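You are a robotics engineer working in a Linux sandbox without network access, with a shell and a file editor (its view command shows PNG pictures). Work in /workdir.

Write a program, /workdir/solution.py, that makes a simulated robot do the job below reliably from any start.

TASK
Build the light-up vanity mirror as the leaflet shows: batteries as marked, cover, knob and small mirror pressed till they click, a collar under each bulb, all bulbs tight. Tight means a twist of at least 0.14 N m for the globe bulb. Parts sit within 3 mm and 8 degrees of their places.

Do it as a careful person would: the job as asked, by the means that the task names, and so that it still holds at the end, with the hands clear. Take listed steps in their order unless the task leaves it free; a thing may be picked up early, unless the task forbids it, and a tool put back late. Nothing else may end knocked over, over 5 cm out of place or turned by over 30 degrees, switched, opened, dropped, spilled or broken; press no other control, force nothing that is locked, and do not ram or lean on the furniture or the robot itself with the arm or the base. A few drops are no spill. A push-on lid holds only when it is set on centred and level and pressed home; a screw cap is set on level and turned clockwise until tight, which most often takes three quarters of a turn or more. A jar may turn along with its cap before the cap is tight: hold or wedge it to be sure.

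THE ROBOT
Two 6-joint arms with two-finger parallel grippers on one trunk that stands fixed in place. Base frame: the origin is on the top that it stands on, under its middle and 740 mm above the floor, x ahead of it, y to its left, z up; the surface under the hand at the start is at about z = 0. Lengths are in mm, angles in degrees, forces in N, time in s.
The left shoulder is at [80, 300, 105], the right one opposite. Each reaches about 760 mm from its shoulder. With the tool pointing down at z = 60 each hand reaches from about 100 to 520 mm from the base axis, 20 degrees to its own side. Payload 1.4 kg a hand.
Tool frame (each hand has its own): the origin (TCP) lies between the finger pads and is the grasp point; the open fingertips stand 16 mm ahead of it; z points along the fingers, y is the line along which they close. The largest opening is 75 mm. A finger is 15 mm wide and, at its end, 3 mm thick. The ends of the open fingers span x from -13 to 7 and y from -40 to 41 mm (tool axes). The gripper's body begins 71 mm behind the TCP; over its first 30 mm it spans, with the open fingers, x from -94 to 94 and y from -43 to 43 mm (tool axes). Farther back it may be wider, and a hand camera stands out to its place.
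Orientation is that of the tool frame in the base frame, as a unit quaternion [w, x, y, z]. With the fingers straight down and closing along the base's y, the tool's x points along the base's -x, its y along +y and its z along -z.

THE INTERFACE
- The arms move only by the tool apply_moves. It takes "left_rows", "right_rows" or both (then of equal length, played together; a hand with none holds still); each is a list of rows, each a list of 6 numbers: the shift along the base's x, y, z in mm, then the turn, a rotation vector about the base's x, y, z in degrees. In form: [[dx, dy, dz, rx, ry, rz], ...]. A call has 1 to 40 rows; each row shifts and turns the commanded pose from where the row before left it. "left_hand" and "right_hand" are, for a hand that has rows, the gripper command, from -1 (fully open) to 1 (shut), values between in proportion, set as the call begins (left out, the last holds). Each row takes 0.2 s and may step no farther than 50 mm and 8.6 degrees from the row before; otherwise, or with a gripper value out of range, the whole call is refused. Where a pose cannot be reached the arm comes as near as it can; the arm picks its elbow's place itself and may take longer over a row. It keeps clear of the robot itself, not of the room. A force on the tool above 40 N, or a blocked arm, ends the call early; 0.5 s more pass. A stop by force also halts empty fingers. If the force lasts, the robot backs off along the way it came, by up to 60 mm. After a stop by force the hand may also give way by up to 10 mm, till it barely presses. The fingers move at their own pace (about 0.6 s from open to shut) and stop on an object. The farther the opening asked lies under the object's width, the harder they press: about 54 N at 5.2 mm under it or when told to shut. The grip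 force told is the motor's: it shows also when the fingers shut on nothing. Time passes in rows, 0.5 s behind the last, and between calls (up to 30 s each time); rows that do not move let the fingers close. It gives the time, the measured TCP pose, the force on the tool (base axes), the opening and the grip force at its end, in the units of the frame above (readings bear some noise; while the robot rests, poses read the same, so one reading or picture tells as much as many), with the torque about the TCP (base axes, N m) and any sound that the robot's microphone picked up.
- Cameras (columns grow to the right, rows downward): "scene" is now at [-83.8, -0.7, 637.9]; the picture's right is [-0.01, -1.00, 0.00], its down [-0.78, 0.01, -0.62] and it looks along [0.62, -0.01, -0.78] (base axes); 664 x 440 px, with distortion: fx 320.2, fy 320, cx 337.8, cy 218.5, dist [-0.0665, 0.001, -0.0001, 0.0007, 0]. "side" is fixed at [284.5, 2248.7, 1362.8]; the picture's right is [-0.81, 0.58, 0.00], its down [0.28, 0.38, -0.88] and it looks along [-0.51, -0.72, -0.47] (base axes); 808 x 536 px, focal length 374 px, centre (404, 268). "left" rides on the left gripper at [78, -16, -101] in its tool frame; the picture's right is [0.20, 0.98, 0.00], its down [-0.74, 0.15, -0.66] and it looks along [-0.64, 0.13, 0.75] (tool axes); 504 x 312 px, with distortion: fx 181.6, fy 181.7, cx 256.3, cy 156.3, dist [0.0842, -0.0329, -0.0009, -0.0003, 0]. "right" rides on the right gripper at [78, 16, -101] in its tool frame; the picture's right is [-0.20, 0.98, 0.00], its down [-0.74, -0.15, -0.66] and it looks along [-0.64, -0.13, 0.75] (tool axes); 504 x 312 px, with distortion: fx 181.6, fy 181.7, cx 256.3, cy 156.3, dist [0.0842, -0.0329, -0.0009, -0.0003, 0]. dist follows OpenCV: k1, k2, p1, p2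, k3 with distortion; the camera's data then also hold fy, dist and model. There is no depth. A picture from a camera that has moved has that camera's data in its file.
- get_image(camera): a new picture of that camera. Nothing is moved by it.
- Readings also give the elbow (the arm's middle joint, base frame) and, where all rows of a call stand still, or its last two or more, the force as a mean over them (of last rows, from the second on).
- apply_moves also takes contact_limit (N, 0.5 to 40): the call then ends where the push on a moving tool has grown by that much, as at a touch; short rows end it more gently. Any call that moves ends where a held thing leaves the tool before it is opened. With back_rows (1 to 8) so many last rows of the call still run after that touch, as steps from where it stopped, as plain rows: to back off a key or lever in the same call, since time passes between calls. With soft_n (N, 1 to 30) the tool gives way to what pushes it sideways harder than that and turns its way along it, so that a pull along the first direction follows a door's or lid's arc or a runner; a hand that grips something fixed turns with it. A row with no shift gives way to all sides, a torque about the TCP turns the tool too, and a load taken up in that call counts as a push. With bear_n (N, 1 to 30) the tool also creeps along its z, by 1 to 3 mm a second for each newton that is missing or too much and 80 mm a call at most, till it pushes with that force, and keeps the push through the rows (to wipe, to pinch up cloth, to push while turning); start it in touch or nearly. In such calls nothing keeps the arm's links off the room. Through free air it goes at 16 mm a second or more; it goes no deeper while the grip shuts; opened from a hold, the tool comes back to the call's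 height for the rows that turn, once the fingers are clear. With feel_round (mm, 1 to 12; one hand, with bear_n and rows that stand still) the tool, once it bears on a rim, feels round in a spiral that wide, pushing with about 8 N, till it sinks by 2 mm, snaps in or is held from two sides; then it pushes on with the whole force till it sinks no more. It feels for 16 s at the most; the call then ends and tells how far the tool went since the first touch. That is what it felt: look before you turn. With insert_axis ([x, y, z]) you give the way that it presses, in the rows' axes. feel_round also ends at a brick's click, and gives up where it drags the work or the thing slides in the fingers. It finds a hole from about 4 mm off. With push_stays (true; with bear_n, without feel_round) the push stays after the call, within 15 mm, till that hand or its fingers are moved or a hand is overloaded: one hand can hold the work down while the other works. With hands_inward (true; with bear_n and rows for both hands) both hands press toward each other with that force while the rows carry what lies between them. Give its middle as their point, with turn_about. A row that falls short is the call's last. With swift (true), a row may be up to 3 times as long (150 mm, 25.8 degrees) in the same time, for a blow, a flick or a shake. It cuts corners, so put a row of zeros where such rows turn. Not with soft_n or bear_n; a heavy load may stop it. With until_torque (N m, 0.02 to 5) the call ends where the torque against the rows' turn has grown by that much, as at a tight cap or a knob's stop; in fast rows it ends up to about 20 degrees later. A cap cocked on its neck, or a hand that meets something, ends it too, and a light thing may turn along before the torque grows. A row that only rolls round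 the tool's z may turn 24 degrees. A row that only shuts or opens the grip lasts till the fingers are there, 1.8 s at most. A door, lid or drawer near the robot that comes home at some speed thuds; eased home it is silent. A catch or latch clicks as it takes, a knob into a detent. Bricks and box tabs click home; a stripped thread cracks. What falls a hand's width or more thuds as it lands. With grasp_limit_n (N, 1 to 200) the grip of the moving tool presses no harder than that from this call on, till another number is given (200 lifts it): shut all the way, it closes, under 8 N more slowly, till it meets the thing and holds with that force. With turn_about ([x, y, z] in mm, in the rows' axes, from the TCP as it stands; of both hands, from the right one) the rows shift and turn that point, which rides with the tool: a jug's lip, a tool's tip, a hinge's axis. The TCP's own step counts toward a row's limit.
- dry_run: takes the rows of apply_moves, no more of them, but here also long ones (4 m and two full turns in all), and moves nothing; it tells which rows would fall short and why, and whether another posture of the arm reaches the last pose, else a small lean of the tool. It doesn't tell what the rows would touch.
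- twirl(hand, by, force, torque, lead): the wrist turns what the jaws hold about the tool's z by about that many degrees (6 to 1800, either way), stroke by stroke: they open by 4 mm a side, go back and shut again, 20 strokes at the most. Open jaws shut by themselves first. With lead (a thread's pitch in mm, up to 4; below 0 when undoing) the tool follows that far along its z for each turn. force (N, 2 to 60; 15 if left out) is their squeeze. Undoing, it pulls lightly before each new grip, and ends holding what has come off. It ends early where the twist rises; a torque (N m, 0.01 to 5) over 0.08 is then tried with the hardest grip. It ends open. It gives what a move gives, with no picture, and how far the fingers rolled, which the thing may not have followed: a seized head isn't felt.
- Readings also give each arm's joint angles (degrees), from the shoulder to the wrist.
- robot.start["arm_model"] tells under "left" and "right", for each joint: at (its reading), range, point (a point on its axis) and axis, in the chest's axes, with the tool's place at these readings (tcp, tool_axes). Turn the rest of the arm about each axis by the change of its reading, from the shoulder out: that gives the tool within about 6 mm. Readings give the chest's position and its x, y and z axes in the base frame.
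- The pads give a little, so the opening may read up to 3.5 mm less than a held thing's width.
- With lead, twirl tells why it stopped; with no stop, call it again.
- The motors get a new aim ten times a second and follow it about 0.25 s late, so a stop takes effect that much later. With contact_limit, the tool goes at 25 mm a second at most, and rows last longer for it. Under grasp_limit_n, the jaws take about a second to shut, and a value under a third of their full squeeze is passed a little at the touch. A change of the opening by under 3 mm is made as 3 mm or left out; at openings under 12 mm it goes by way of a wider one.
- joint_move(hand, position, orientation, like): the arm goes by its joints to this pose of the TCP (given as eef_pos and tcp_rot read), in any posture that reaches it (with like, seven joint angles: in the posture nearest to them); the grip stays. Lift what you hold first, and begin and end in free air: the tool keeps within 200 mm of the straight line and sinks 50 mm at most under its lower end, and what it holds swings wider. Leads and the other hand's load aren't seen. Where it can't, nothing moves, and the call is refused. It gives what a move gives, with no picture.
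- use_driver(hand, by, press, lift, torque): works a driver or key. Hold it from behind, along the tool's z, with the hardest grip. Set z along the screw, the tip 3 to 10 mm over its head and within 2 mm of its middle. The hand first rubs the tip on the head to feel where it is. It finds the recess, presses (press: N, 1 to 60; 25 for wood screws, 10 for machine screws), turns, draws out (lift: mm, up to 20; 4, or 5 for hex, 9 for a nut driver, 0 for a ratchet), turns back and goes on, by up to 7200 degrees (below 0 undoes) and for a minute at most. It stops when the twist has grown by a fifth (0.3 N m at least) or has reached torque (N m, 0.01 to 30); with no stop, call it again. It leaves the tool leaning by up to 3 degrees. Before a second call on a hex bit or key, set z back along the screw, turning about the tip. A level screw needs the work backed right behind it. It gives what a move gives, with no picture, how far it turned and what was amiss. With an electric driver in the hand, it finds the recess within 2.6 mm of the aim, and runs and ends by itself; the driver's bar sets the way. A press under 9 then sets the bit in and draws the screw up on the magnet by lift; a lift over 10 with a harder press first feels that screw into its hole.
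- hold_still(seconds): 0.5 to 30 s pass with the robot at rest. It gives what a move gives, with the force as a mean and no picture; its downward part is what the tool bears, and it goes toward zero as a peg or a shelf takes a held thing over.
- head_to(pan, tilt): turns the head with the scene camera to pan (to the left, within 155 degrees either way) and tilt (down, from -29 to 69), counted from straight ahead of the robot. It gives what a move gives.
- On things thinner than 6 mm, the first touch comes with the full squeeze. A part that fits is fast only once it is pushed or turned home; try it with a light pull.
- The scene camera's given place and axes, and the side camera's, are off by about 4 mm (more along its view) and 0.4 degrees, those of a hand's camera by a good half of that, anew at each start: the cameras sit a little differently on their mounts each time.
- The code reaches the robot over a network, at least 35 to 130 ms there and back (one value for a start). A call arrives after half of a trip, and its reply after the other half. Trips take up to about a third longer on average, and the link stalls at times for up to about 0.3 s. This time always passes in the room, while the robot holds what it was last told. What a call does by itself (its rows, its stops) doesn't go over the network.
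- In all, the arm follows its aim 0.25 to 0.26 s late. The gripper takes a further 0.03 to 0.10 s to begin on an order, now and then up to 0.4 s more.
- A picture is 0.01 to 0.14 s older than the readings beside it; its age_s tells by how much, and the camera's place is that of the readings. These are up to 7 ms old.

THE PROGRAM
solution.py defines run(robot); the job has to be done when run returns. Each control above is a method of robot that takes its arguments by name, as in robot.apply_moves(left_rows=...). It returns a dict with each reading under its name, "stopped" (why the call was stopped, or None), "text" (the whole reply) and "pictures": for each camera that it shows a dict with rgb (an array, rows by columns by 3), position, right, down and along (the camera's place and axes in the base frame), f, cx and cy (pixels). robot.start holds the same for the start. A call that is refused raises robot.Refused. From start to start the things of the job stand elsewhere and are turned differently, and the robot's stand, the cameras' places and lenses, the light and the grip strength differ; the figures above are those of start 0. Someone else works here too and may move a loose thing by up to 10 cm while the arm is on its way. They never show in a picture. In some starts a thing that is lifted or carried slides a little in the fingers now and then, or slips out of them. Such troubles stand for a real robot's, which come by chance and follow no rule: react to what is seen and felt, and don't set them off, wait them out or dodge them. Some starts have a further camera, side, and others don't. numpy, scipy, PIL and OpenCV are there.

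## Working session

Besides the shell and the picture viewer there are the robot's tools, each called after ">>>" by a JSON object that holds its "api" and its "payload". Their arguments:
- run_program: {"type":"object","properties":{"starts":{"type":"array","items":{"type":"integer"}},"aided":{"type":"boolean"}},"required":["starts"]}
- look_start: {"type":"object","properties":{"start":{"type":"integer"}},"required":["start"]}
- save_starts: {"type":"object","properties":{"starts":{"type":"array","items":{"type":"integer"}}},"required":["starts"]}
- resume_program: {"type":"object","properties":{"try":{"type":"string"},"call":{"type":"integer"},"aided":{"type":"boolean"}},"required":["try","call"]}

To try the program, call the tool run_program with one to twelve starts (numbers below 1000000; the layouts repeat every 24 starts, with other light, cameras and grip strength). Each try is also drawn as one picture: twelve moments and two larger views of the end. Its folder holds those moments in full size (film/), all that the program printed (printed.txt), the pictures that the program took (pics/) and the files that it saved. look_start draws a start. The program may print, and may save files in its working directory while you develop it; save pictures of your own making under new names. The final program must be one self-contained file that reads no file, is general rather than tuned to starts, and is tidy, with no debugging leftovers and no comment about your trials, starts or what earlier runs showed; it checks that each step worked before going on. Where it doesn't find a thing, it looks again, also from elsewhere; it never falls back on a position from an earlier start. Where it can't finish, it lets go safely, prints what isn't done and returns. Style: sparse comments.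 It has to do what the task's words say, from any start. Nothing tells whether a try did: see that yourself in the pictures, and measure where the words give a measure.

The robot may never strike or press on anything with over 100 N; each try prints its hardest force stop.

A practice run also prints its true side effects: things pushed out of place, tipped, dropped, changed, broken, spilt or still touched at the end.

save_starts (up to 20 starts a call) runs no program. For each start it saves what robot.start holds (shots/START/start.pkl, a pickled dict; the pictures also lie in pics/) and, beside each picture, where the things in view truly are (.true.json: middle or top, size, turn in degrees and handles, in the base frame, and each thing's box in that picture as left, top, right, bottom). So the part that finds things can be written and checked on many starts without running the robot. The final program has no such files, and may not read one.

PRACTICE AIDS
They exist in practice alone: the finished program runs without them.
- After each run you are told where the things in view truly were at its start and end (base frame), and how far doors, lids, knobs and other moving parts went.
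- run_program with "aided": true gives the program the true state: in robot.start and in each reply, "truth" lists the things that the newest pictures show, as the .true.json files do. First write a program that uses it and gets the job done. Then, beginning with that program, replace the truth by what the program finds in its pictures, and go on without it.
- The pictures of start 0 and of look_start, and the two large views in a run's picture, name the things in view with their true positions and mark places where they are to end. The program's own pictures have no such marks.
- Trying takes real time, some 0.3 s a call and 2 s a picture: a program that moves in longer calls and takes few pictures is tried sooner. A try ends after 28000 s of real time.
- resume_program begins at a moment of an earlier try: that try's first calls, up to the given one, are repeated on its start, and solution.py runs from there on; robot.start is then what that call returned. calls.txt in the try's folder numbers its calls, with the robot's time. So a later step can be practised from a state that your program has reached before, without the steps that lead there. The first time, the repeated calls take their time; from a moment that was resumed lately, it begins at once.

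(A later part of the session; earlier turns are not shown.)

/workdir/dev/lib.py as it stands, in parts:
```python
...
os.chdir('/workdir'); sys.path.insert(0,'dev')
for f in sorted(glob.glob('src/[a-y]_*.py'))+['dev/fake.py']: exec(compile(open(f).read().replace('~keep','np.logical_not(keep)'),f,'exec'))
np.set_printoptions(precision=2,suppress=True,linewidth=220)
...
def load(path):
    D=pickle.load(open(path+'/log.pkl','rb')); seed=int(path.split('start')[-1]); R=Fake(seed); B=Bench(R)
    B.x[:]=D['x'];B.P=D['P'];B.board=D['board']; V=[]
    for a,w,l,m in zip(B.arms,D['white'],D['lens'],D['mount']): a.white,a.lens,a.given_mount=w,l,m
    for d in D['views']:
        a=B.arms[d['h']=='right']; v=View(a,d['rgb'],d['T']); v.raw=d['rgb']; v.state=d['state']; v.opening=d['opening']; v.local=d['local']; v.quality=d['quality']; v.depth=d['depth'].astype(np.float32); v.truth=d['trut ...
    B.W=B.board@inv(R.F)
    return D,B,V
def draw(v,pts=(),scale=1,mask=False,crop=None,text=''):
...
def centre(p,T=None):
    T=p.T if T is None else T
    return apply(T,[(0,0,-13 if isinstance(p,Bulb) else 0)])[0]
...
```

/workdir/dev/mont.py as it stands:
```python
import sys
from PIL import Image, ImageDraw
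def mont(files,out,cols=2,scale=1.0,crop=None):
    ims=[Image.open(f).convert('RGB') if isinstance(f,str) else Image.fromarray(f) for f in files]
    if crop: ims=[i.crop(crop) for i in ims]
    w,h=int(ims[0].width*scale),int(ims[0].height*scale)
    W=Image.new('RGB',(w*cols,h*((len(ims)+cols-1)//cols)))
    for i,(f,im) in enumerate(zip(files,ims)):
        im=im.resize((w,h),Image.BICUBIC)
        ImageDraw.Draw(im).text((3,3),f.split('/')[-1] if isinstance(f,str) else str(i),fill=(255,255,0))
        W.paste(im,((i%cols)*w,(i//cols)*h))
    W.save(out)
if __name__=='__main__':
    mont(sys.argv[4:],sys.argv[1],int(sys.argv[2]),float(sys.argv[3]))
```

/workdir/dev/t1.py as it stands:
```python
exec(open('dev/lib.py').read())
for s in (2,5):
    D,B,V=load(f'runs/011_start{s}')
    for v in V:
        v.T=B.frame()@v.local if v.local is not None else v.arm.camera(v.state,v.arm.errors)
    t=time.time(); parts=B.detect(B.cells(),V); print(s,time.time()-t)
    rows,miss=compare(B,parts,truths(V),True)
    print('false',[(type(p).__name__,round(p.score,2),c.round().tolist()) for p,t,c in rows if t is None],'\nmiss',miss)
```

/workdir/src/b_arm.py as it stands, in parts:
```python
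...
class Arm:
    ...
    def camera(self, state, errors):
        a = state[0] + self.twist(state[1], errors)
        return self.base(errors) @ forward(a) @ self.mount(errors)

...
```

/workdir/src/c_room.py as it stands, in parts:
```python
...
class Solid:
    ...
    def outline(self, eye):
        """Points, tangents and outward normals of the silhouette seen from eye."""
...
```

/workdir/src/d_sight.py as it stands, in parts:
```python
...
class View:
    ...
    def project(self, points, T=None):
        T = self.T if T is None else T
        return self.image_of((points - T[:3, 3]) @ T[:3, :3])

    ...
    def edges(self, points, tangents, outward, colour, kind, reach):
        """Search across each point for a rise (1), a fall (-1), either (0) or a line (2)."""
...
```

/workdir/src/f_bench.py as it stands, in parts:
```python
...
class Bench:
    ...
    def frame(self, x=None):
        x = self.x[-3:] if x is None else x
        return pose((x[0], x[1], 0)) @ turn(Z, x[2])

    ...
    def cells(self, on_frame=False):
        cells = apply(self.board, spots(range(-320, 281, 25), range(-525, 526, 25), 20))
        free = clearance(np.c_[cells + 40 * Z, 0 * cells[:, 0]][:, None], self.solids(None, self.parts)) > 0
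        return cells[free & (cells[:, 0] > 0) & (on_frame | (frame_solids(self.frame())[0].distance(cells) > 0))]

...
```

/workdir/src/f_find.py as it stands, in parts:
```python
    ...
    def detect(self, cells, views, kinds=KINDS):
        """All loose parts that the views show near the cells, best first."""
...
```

```bash
cd /workdir; python3 - <<'E'
s=open('dev/lib.py').read()
s=s.replace("""for f in sorted(glob.glob('src/[a-y]_*.py'))+['dev/fake.py']: exec(compile(open(f).read().replace('~keep','np.logical_not(keep)'),f,'exec'))""","""_f=f'/tmp/all{os.getpid()}.py'; open(_f,'w').write(''.join(open(f).read() for f in sorted(glob.glob('src/[a-z]_*.py'))+['dev/fake.py']).replace('~keep','np.logical_not(keep)')); exec(compile(open(_f).read(),_f,'exec'))""")
open('dev/lib.py','w').write(s)
E
python3 dev/t1.py
```

```text
2 6.148653030395508
   Cover    0.70 [0.65 1.25 0.01] yaw 0.0 -0 tilt 0 3 4
   Bulb     0.62 [0.5  1.55 0.46] yaw -59.0 98 tilt 47 42 4
   Bulb     0.60 [-1.97  0.21 -2.06] yaw -14.0 161 tilt 74 57 4
   Bulb     0.58 [-0.81  1.24  0.12] yaw 37.0 -141 tilt 74 72 4
   Bulb     0.58 [ 0.71  0.05 -3.  ] yaw 47.0 -139 tilt 74 62 4
   Battery  0.57 [1.29 0.93 0.59] yaw 178.0 176 tilt 0 1 4
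   Battery  0.55 [0.36 1.41 0.92] yaw -90.0 -90 tilt 0 1 4
   Knob     0.54 [ 0.15  0.44 -1.4 ] yaw 156.0 -0 tilt 19 1 4
   Bulb     0.53 [-0.97 -0.41 -3.48] yaw -130.0 -69 tilt 74 60 4
   Battery  0.51 [0.22 1.45 0.73] yaw -90.0 -91 tilt 0 0 4
   Bulb     0.51 [-0.08  0.77 -0.26] yaw 12.0 -166 tilt 74 72 4
   Collar   0.49 [-0.06  1.2   0.4 ] yaw 171.0 0 tilt 0 0 4
   Collar   0.46 [0.13 0.56 0.52] yaw -150.0 1 tilt 0 1 4
   Mirror   0.41 [ 1.26  0.07 -1.49] yaw 22.0 -1 tilt 11 7 4
   Collar   0.39 [-0.    0.57  0.46] yaw -90.0 0 tilt 0 0 4
   Collar   0.34 [ 0.12  0.62 -0.21] yaw -38.0 -0 tilt 0 1 4
   Collar   0.33 [-1.3   1.36  1.01] yaw -156.0 8 tilt 0 0 4
   Collar   0.32 [-0.12  1.21  0.61] yaw 169.0 0 tilt 0 0 4
false [('Bulb', np.float64(0.17), [380.0, -688.0, 10.0])] 
miss []
5 6.977841138839722
   Knob     0.59 [ 0.68 -0.53  1.12] yaw 105.0 0 tilt 0 0 4
   Battery  0.54 [1.87 1.33 1.49] yaw -174.0 -175 tilt 0 0 4
   Bulb     0.52 [ 1.71  0.48 -1.49] yaw 177.0 -3 tilt 74 76 4
   Bulb     0.52 [-0.27 -0.35  0.81] yaw -150.0 -96 tilt 47 43 4
   Bulb     0.52 [-0.8  -1.25 -0.7 ] yaw 57.0 -130 tilt 74 65 4
   Bulb     0.51 [0.38 1.02 0.14] yaw -91.0 93 tilt 74 69 4
   Battery  0.49 [ 0.19 -0.76  0.27] yaw -90.0 -90 tilt 0 0 4
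   Cover    0.47 [0.02 0.13 0.45] yaw -154.0 26 tilt 0 1 4
   Battery  0.42 [0.16 1.21 2.05] yaw -90.0 -90 tilt 0 0 4
   Bulb     0.39 [-1.92 -1.15  3.26] yaw 149.0 -22 tilt 74 91 4
   Collar   0.39 [-0.08 -0.38 -0.2 ] yaw -90.0 0 tilt 0 0 4
   Collar   0.34 [-1.1  -0.78  0.62] yaw -90.0 2 tilt 0 1 4
   Collar   0.30 [ 0.   -0.67 -4.1 ] yaw -92.0 0 tilt 12 1 4
   Mirror   0.28 [-1.39  3.08  0.34] yaw 10.0 -0 tilt 0 1 4
   Collar   0.23 [ 0.35  2.67 -1.78] yaw 2.0 0 tilt 0 1 4
   Collar   0.15 [-0.35 -0.64 -0.01] yaw -90.0 1 tilt 0 0 4
   Collar   0.13 [ 0.16 -0.52 -0.21] yaw -108.0 0 tilt 0 1 4
false [('Cover', np.float64(0.14), [364.0, -509.0, 9.0])] 
miss [{'name': 'globe bulb', 'centre': [250.0, 260.0, 44.0], 'size': [40.0, 40.0, 66.0], 'yaw': -90.0, 'tilt': 0, 'foot_top_z': [11.0, 77.0]}]
```

```bash
cd /workdir; cat > dev/t1.py <<'E'
exec(open('dev/lib.py').read())
ims=[]
for s in (2,5):
    D,B,V=load(f'runs/011_start{s}')
    for v in V:
        v.T=B.frame()@v.local if v.local is not None else v.arm.camera(v.state,v.arm.errors)
    parts=B.detect(B.cells(),V)
    n={}
    for p in parts:
        n[p.name]=n.get(p.name,0)+1
        if n[p.name]>{'collar':3,'bulb':3}.get(p.name,1) or p.name=='cover': continue
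        for v in p.views[:2 if s==2 else 1]:
            P,t,o=p.outline(p.T,v.T[:3,3]); f,nn,st,sh=v.edges(P,t,o,'tones',0,2); r=((f-v.project(P))*nn).sum(1); g=st>.022
            ims.append(draw(v,[(P[g&(abs(r)<.7)],(0,255,0)),(P[g&(abs(r)>=.7)],(0,120,255)),(P[sh&~g],(255,0,0))],4,crop=(centre(p),110),text=f'{p.name} {p.score:.2f}'))
mont(ims,'v/a.png',7,1)
E
python3 dev/t1.py
```

```text
(no output)
```

View /workdir/v/a.png

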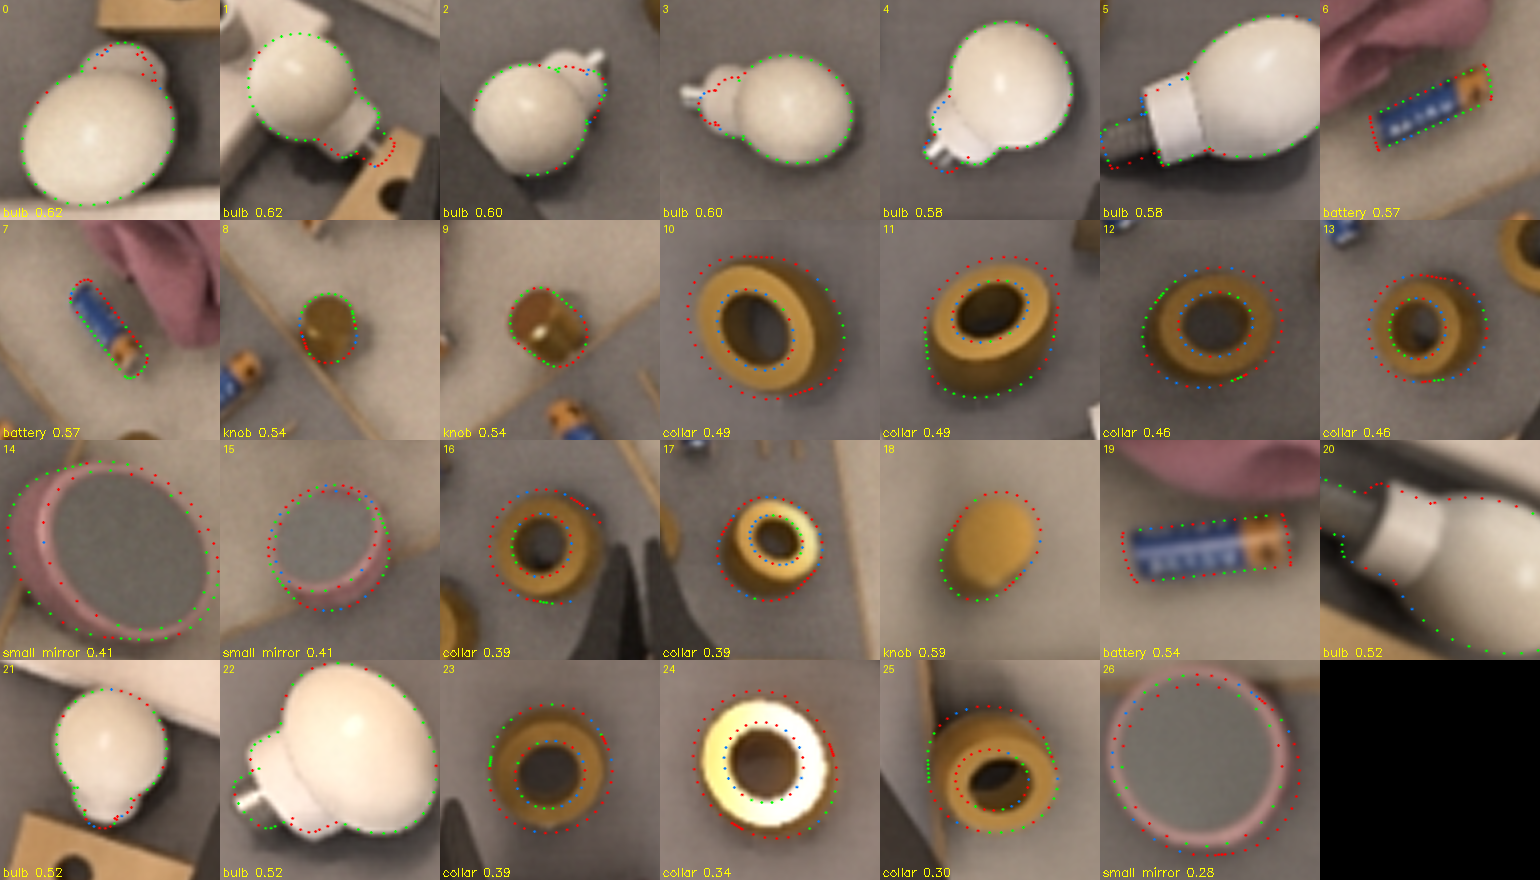

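```bash
cd /workdir && ls -la . src dev runs && wc -l src/*.py dev/*.py && cat src/a_geom.py src/b_arm.py
```

```text
.:
total 80
drwxr-xr-x  9 agent agent  4096 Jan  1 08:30 .
drwxr-xr-x 22 root  root   4096 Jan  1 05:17 ..
drwxr-xr-x  2 agent agent  4096 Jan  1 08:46 dev
drwxr-xr-x  2 agent agent  4096 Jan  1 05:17 pics
drwxr-xr-x 19 agent agent  4096 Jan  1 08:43 runs
drwxr-xr-x 26 agent agent  4096 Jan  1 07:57 shots
-rw-r--r--  1 agent agent 43350 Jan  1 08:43 solution.py
drwxr-xr-x  2 agent agent  4096 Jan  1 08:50 src
drwxr-xr-x  3 agent agent  4096 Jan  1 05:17 start0
drwxr-xr-x  2 agent agent  4096 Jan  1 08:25 v

dev:
total 476412
drwxr-xr-x 2 agent agent      4096 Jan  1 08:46 .
drwxr-xr-x 9 agent agent      4096 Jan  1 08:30 ..
-rw-r--r-- 1 agent agent 423136711 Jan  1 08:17 ba.pkl
-rw-r--r-- 1 agent agent      1520 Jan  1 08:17 ba.py
-rw-r--r-- 1 agent agent  64586348 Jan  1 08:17 ba2.pkl
-rw-r--r-- 1 agent agent      2805 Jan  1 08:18 base0.py
-rw-r--r-- 1 agent agent       865 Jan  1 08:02 e1.py
-rw-r--r-- 1 agent agent       784 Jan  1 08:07 e2.py
-rw-r--r-- 1 agent agent      2108 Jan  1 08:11 e3.py
-rw-r--r-- 1 agent agent      1091 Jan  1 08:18 e4.py
-rw-r--r-- 1 agent agent      2200 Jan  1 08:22 e5.py
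-rw-r--r-- 1 agent agent       657 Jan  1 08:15 err.py
-rw-r--r-- 1 agent agent      2409 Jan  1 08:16 err2.py
-rw-r--r-- 1 agent agent      2600 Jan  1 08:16 err3.py
-rw-r--r-- 1 agent agent      2904 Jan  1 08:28 err4.py
-rw-r--r-- 1 agent agent      3977 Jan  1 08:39 fake.py
-rw-r--r-- 1 agent agent      1315 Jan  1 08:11 geo0.py
-rw-r--r-- 1 agent agent      1299 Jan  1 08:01 kin0.py
-rw-r--r-- 1 agent agent      2750 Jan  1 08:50 lib.py
-rw-r--r-- 1 agent agent      5415 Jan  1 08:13 lib0.py
-rw-r--r-- 1 agent agent       705 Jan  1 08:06 mont.py
-rw-r--r-- 1 agent agent      1129 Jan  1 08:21 ov.py
-rw-r--r-- 1 agent agent       748 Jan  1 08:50 t1.py
-rw-r--r-- 1 agent agent       725 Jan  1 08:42 t2.py
-rw-r--r-- 1 agent agent      4795 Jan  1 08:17 vis0.py
-rw-r--r-- 1 agent agent      1622 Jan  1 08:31 x1.py
-rw-r--r-- 1 agent agent       842 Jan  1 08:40 x2.py
-rw-r--r-- 1 agent agent       252 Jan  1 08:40 x3.py

runs:
total 76
drwxr-xr-x 19 agent agent 4096 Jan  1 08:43 .
drwxr-xr-x  9 agent agent 4096 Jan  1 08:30 ..
drwxr-xr-x  4 agent agent 4096 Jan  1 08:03 003_start0
drwxr-xr-x  4 agent agent 4096 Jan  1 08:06 004_start0
drwxr-xr-x  4 agent agent 4096 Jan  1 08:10 005_start21
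drwxr-xr-x  4 agent agent 4096 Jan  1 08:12 006_start0
drwxr-xr-x  4 agent agent 4096 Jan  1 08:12 006_start21
drwxr-xr-x  4 agent agent 4096 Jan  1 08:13 006_start4
drwxr-xr-x  4 agent agent 4096 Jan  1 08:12 006_start5
drwxr-xr-x  4 agent agent 4096 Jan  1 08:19 007_start0
drwxr-xr-x  4 agent agent 4096 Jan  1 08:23 008_start10
drwxr-xr-x  4 agent agent 4096 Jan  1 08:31 009_start0
drwxr-xr-x  4 agent agent 4096 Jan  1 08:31 009_start21
drwxr-xr-x  4 agent agent 4096 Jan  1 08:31 009_start5
drwxr-xr-x  4 agent agent 4096 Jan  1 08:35 010_start2
drwxr-xr-x  4 agent agent 4096 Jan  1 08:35 010_start7
drwxr-xr-x  4 agent agent 4096 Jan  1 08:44 011_start18
drwxr-xr-x  4 agent agent 4096 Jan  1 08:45 011_start2
drwxr-xr-x  4 agent agent 4096 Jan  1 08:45 011_start5

src:
total 84
drwxr-xr-x 2 agent agent  4096 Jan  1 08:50 .
drwxr-xr-x 9 agent agent  4096 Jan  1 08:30 ..
-rw-r--r-- 1 agent agent  4348 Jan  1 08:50 a_geom.py
-rw-r--r-- 1 agent agent  5853 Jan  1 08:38 b_arm.py
-rw-r--r-- 1 agent agent  5664 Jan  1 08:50 c_room.py
-rw-r--r-- 1 agent agent  9304 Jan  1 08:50 d_sight.py
-rw-r--r-- 1 agent agent  4968 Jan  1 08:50 e_parts.py
-rw-r--r-- 1 agent agent  5057 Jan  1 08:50 e_pfind.py
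-rw-r--r-- 1 agent agent 13830 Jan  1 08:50 f_bench.py
-rw-r--r-- 1 agent agent  2972 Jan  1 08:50 f_find.py
-rw-r--r-- 1 agent agent  2834 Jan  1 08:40 g_plan.py
   137 src/a_geom.py
   129 src/b_arm.py
   123 src/c_room.py
   187 src/d_sight.py
   117 src/e_parts.py
   113 src/e_pfind.py
   276 src/f_bench.py
    53 src/f_find.py
    58 src/g_plan.py
    26 dev/ba.py
    54 dev/base0.py
    13 dev/e1.py
    18 dev/e2.py
    39 dev/e3.py
    23 dev/e4.py
    41 dev/e5.py
    13 dev/err.py
    35 dev/err2.py
    38 dev/err3.py
    45 dev/err4.py
    57 dev/fake.py
    15 dev/geo0.py
    27 dev/kin0.py
    42 dev/lib.py
    96 dev/lib0.py
    14 dev/mont.py
    19 dev/ov.py
    15 dev/t1.py
    12 dev/t2.py
    73 dev/vis0.py
    30 dev/x1.py
    17 dev/x2.py
     7 dev/x3.py
  1962 total
import itertools

import cv2
import numpy as np
from scipy.spatial.transform import Rotation

X, Y, Z = np.eye(3)
norm = np.linalg.norm


# ---------------------------------------------------------------- geometry

def unit(v):
    return v / np.maximum(norm(v, axis=-1, keepdims=True), 1e-9)


def pose(p=(0, 0, 0), R=np.eye(3)):
    p, R = np.asarray(p, float), np.asarray(R, float)
    T = np.zeros(np.broadcast_shapes(p.shape[:-1], R.shape[:-2]) + (4, 4))
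    T[..., :3, :3], T[..., :3, 3], T[..., 3, 3] = R, p, 1
    return T


def turn(axis, degrees):
    v = np.radians(np.asarray(degrees, float))[..., None] * np.asarray(axis, float)
    R = Rotation.from_rotvec(v.reshape(-1, 3)).as_matrix()
    return pose(R=R.reshape(v.shape[:-1] + (3, 3)))


def inv(T):
    R = np.swapaxes(T[..., :3, :3], -1, -2)
    return pose(-np.einsum('...ij,...j->...i', R, T[..., :3, 3]), R)


def apply(T, points):
    return np.asarray(points, float) @ np.swapaxes(T[..., :3, :3], -1, -2) + T[..., None, :3, 3]


def gap(A, B):
    """Shift and turn (base axes) that take pose B to pose A."""
    spin = Rotation.from_matrix(A[:3, :3] @ B[:3, :3].T).as_rotvec(degrees=True)
    return np.r_[A[:3, 3] - B[:3, 3], spin]


def moved(T, step):
    return pose(T[:3, 3] + step[:3], turn(step[3:], 1)[:3, :3] @ T[:3, :3])


def raised(T, height):
    return pose(np.multiply.outer(height, Z)) @ T


def angle(a, b):
    return np.degrees(np.arccos(np.clip((unit(a) * unit(b)).sum(-1), -1, 1)))


def heading(v):
    return np.degrees(np.arctan2(v[..., 1], v[..., 0]))


def wrap(degrees):
    return (degrees + 180) % 360 - 180


def circle(count):
    a = np.arange(count) * 2 * np.pi / count
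    return np.c_[np.cos(a), np.sin(a), 0 * a]


def along(p, axis):
    """A pose at p whose z is the given axis."""
    z = unit(np.asarray(axis, float))
    y = unit(np.cross(z, X if abs(z[2]) > .9 else Z))
    return pose(p, np.c_[np.cross(y, z), y, z])


# -------------------------------------------------------------- kinematics

CHAIN = [((0, 0, 0), Z), ((20, 0, 105), Y), ((0, 0, 264), Y), ((245, 0, 60), Y),
         ((74, 0, 0), Z), ((0, 0, 0), X)]
AXES = np.array([axis for _, axis in CHAIN])
FLANGE = pose((166.3, 0, -44), [[0, 0, 1], [0, 1, 0], [-1, 0, 0]])
LOW = np.array([-145, -88, -70, -88, -88, -118.])
HIGH = np.array([145, 118, 85, 88, 88, 118.])
MASSES = [(1, 1.47, (0, 0, 132)), (2, .98, (122, 0, 30)), (3, .47, (37, 0, 0)),
          (4, .4, (40, 0, 0)), (5, .75, (71, 0, -4))]


def links(a):
    """Frames of the six joints and of the tool, in the arm's own base."""
    a = np.asarray(a, float)
    T, frames = np.eye(4), []
    for i, (offset, axis) in enumerate(CHAIN):
        T = T @ pose(offset) @ turn(axis, a[..., i])
        frames.append(T)
    return np.stack(frames + [T @ FLANGE], -3)


def forward(a):
    return links(a)[..., 6, :, :]


def inverse(T):
    """Joint angles for tool poses; NaN where the arm is too short."""
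    T = T @ inv(FLANGE)
    w = T[..., :3, 3]
    a1 = heading(w)
    M = (turn(Z, -a1) @ T)[..., :3, :3]
    pitch = np.arctan2(-M[..., 2, 0], M[..., 0, 0]) % (2 * np.pi)
    pitch = np.where(pitch > 1.25 * np.pi, pitch - 2 * np.pi, pitch)
    a5 = np.arcsin(np.clip(M[..., 1, 0], -1, 1))
    a6 = np.arctan2(-M[..., 1, 2], M[..., 1, 1])
    r = np.hypot(w[..., 0], w[..., 1]) - 20 - 74 * np.cos(pitch)
    h = w[..., 2] - 105 + 74 * np.sin(pitch)
    upper, fore = 264, np.hypot(245, 60)
    c = (r * r + h * h - upper ** 2 - fore ** 2) / (2 * upper * fore)
    bend = np.arccos(np.where(abs(c) <= 1, c, np.nan))
    a2 = np.arctan2(r, h) - np.arctan2(fore * np.sin(bend), upper + fore * np.cos(bend))
    a3 = bend - np.arctan2(245, 60)
    return np.stack([a1, *np.degrees([a2, a3, pitch - a2 - a3, a5, a6])], -1)


def jacobian(a):
    """Tool shift (mm) and turn (degrees) for a degree of each joint."""
    F = links(a)
    axes = np.einsum('kij,kj->ki', F[:6, :3, :3], AXES)
    return np.vstack([np.radians(np.cross(axes, F[6, :3, 3] - F[:6, :3, 3])).T, axes.T])


def weight_torque(a):
    F = links(a)
    axes = np.einsum('kij,kj->ki', F[:6, :3, :3], AXES)
    torque = np.zeros(6)
    for link, mass, centre in MASSES:
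        lever = apply(F[link], [centre]) - F[:link + 1, :3, 3]
        torque[:link + 1] += mass * 9.81e-3 * (np.cross(lever, -Z) * axes[:link + 1]).sum(1)
    return torque


# -------------------------------------------------------------------- arms

STIFFNESS = np.radians([80, 80, 80, 10, 10, 10])
FRICTION = np.array([.3, .6, .6, .55, .45, .4])
HOME = np.array([0, -25, 5, 70, 0, 0.])
# Joint offsets, compliance, backlash, base shift, base tilt, camera shift, camera turn.
ERROR_MEAN = np.r_[[0] * 6, [.05] * 3, [.23] * 3, [.14] * 6, 0, 0, 0, 0, -.7, [0] * 6]
ERROR_SD = np.r_[[1.5] * 6, [.022] * 3, [.05] * 3, [.045] * 6, 8, 3, 2, .25, .45, [2] * 3, [.18] * 3]


class Trouble(Exception):
    pass


class Arm:
    """One arm. Angles and poses are true ones, corrected by the estimated errors."""

    def __init__(self, robot, name, errors):
        self.robot, self.name, self.errors = robot, name, errors
        side = 1 if name == 'right' else -1
        self.signs = np.array([side, 1, 1, 1, -side, side])
        model, chest = robot.start['arm_model'][name], robot.start['chest position']
        self.foot = pose(np.add(model['point'][0], chest) * [1, 1, 0])
        shot = robot.start['pictures'][name]
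        eye = pose(shot['position'], Rotation.from_matrix(
            np.c_[shot['right'], shot['down'], shot['along']]).as_matrix())
        self.lens = [shot[k] for k in ('f', 'fy', 'cx', 'cy', 'dist')]
        self.size, self.white = shot['rgb'].shape[:2], np.full(3, 200, np.float32)
        self.home = HOME - [25 * side, 0, 0, 0, 0, 0]
        self.held = None
        self.take(robot.start)
        self.command = self.read.copy()
        self.given_mount = inv(self.foot @ forward(self.read)) @ eye

    def take(self, reply):
        self.reply = reply
        get = lambda key: np.array(reply[f'{self.name}_{key}'], float)
        a = (get('joint angles')[[0, 1, 3, 4, 5, 6]] - [0, 0, 90, 0, 90, 0]) * self.signs
        T = pose(get('eef_pos'), Rotation.from_quat(np.roll(get('tcp_rot'), -1)).as_matrix())
        J = jacobian(a)
        self.read = a + np.linalg.solve(J.T @ J + np.eye(6), J.T @ gap(T, self.foot @ forward(a)))
        self.opening = float(get('opening'))

    def twist(self, torque, errors):
        slack = np.tanh(torque / [.33, .33, .33, .11, .11, .11])
        return errors[:6] + errors[6:12] * torque + errors[12:18] * slack

    def base(self, errors=None):
        errors = self.errors if errors is None else errors
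        return moved(self.foot, np.r_[errors[18:23], 0])

    def mount(self, errors=None):
        errors = self.errors if errors is None else errors
        return moved(self.given_mount, errors[23:29])

    def state(self):
        """Read angles and the torque that the joints carry."""
        return self.read, weight_torque(self.read + self.errors[:6]) - self.effort()

    def effort(self):
        return STIFFNESS * (self.command - self.read)

    def angles(self):
        read, torque = self.state()
        return read + self.twist(torque, self.errors)

    def tool(self, a=None):
        return self.base() @ forward(self.angles() if a is None else a)

    def camera(self, state, errors):
        a = state[0] + self.twist(state[1], errors)
        return self.base(errors) @ forward(a) @ self.mount(errors)

    def solve(self, T):
        return inverse(inv(self.base()) @ T)

    def margin(self, a):
        read = a - self.errors[:6]
        return np.nan_to_num(np.minimum(read - LOW, HIGH - read).min(-1), nan=-99)

    def aim(self, a, lead=0, push=None):
        """The command that holds the joints at a against friction and an outer force."""
        effort = STIFFNESS * lead
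        if push is not None:
            effort = effort + np.degrees(jacobian(a)[:3].T @ push) / 1000
        command = a - self.twist(weight_torque(a) - effort, self.errors) + effort / STIFFNESS
        return np.clip(command, LOW + .3, HIGH - .3)

    def send(self, commands, **options):
        rows = []
        for command in commands:
            row = gap(forward(command), forward(self.command))
            parts = int(max(norm(row[:3]) / 49.5, norm(row[3:]) / 8.5)) + 1
            rows += [(row / parts).tolist()] * parts
            self.command = command
        for i in range(0, len(rows), 40):
            self.take(self.robot.apply_moves(**{f'{self.name}_rows': rows[i:i + 40]}, **options))
            if self.reply['stopped']:
                return False
        return True

    def glide(self, route, step=32, spin=7, push=None, rest=0, **options):
        """Pass through joint angles, slowing at the end and leading the friction."""
        route = np.vstack([self.angles(), route])
        T = forward(route)
        sizes = [max(norm(g[:3]) / step, norm(g[3:]) / spin, abs(d).max() / spin)
                 for g, d in zip(map(gap, T[1:], T), np.diff(route, axis=0))]
        marks = np.r_[0, np.cumsum(np.maximum(sizes, 1e-6))]
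        total = marks[-1]
        count = int(np.ceil(total + (2 if total > 2 else 0)))
        while True:
            speed = np.minimum(np.minimum(np.arange(count) + .8, np.arange(count, 0, -1) - .5), 2.2)
            at = np.cumsum(speed) / speed.sum() * total
            path = np.array([np.interp(at, marks, column) for column in route.T]).T
            motion = np.diff(np.vstack([route[0], path]), axis=0)
            leads = FRICTION * np.clip(motion / .03, -1, 1)
            commands = [self.aim(a, lead, push) for a, lead in zip(path, leads)]
            T = forward([self.command] + commands)
            if all(norm(g[:3]) < 49 and norm(g[3:]) < 8.5 for g in map(gap, T[1:], T)):
                return self.send(commands + commands[-1:] * rest, **options)
            count += 1 + count // 8

    def straight(self, T, start=None):
        start = self.tool() if start is None else start
        g = gap(T, start)
        count = int(max(norm(g[:3]) / 12, norm(g[3:]) / 5)) + 1
        return self.solve(np.array([moved(start, g * k / count) for k in range(1, count + 1)]))
```

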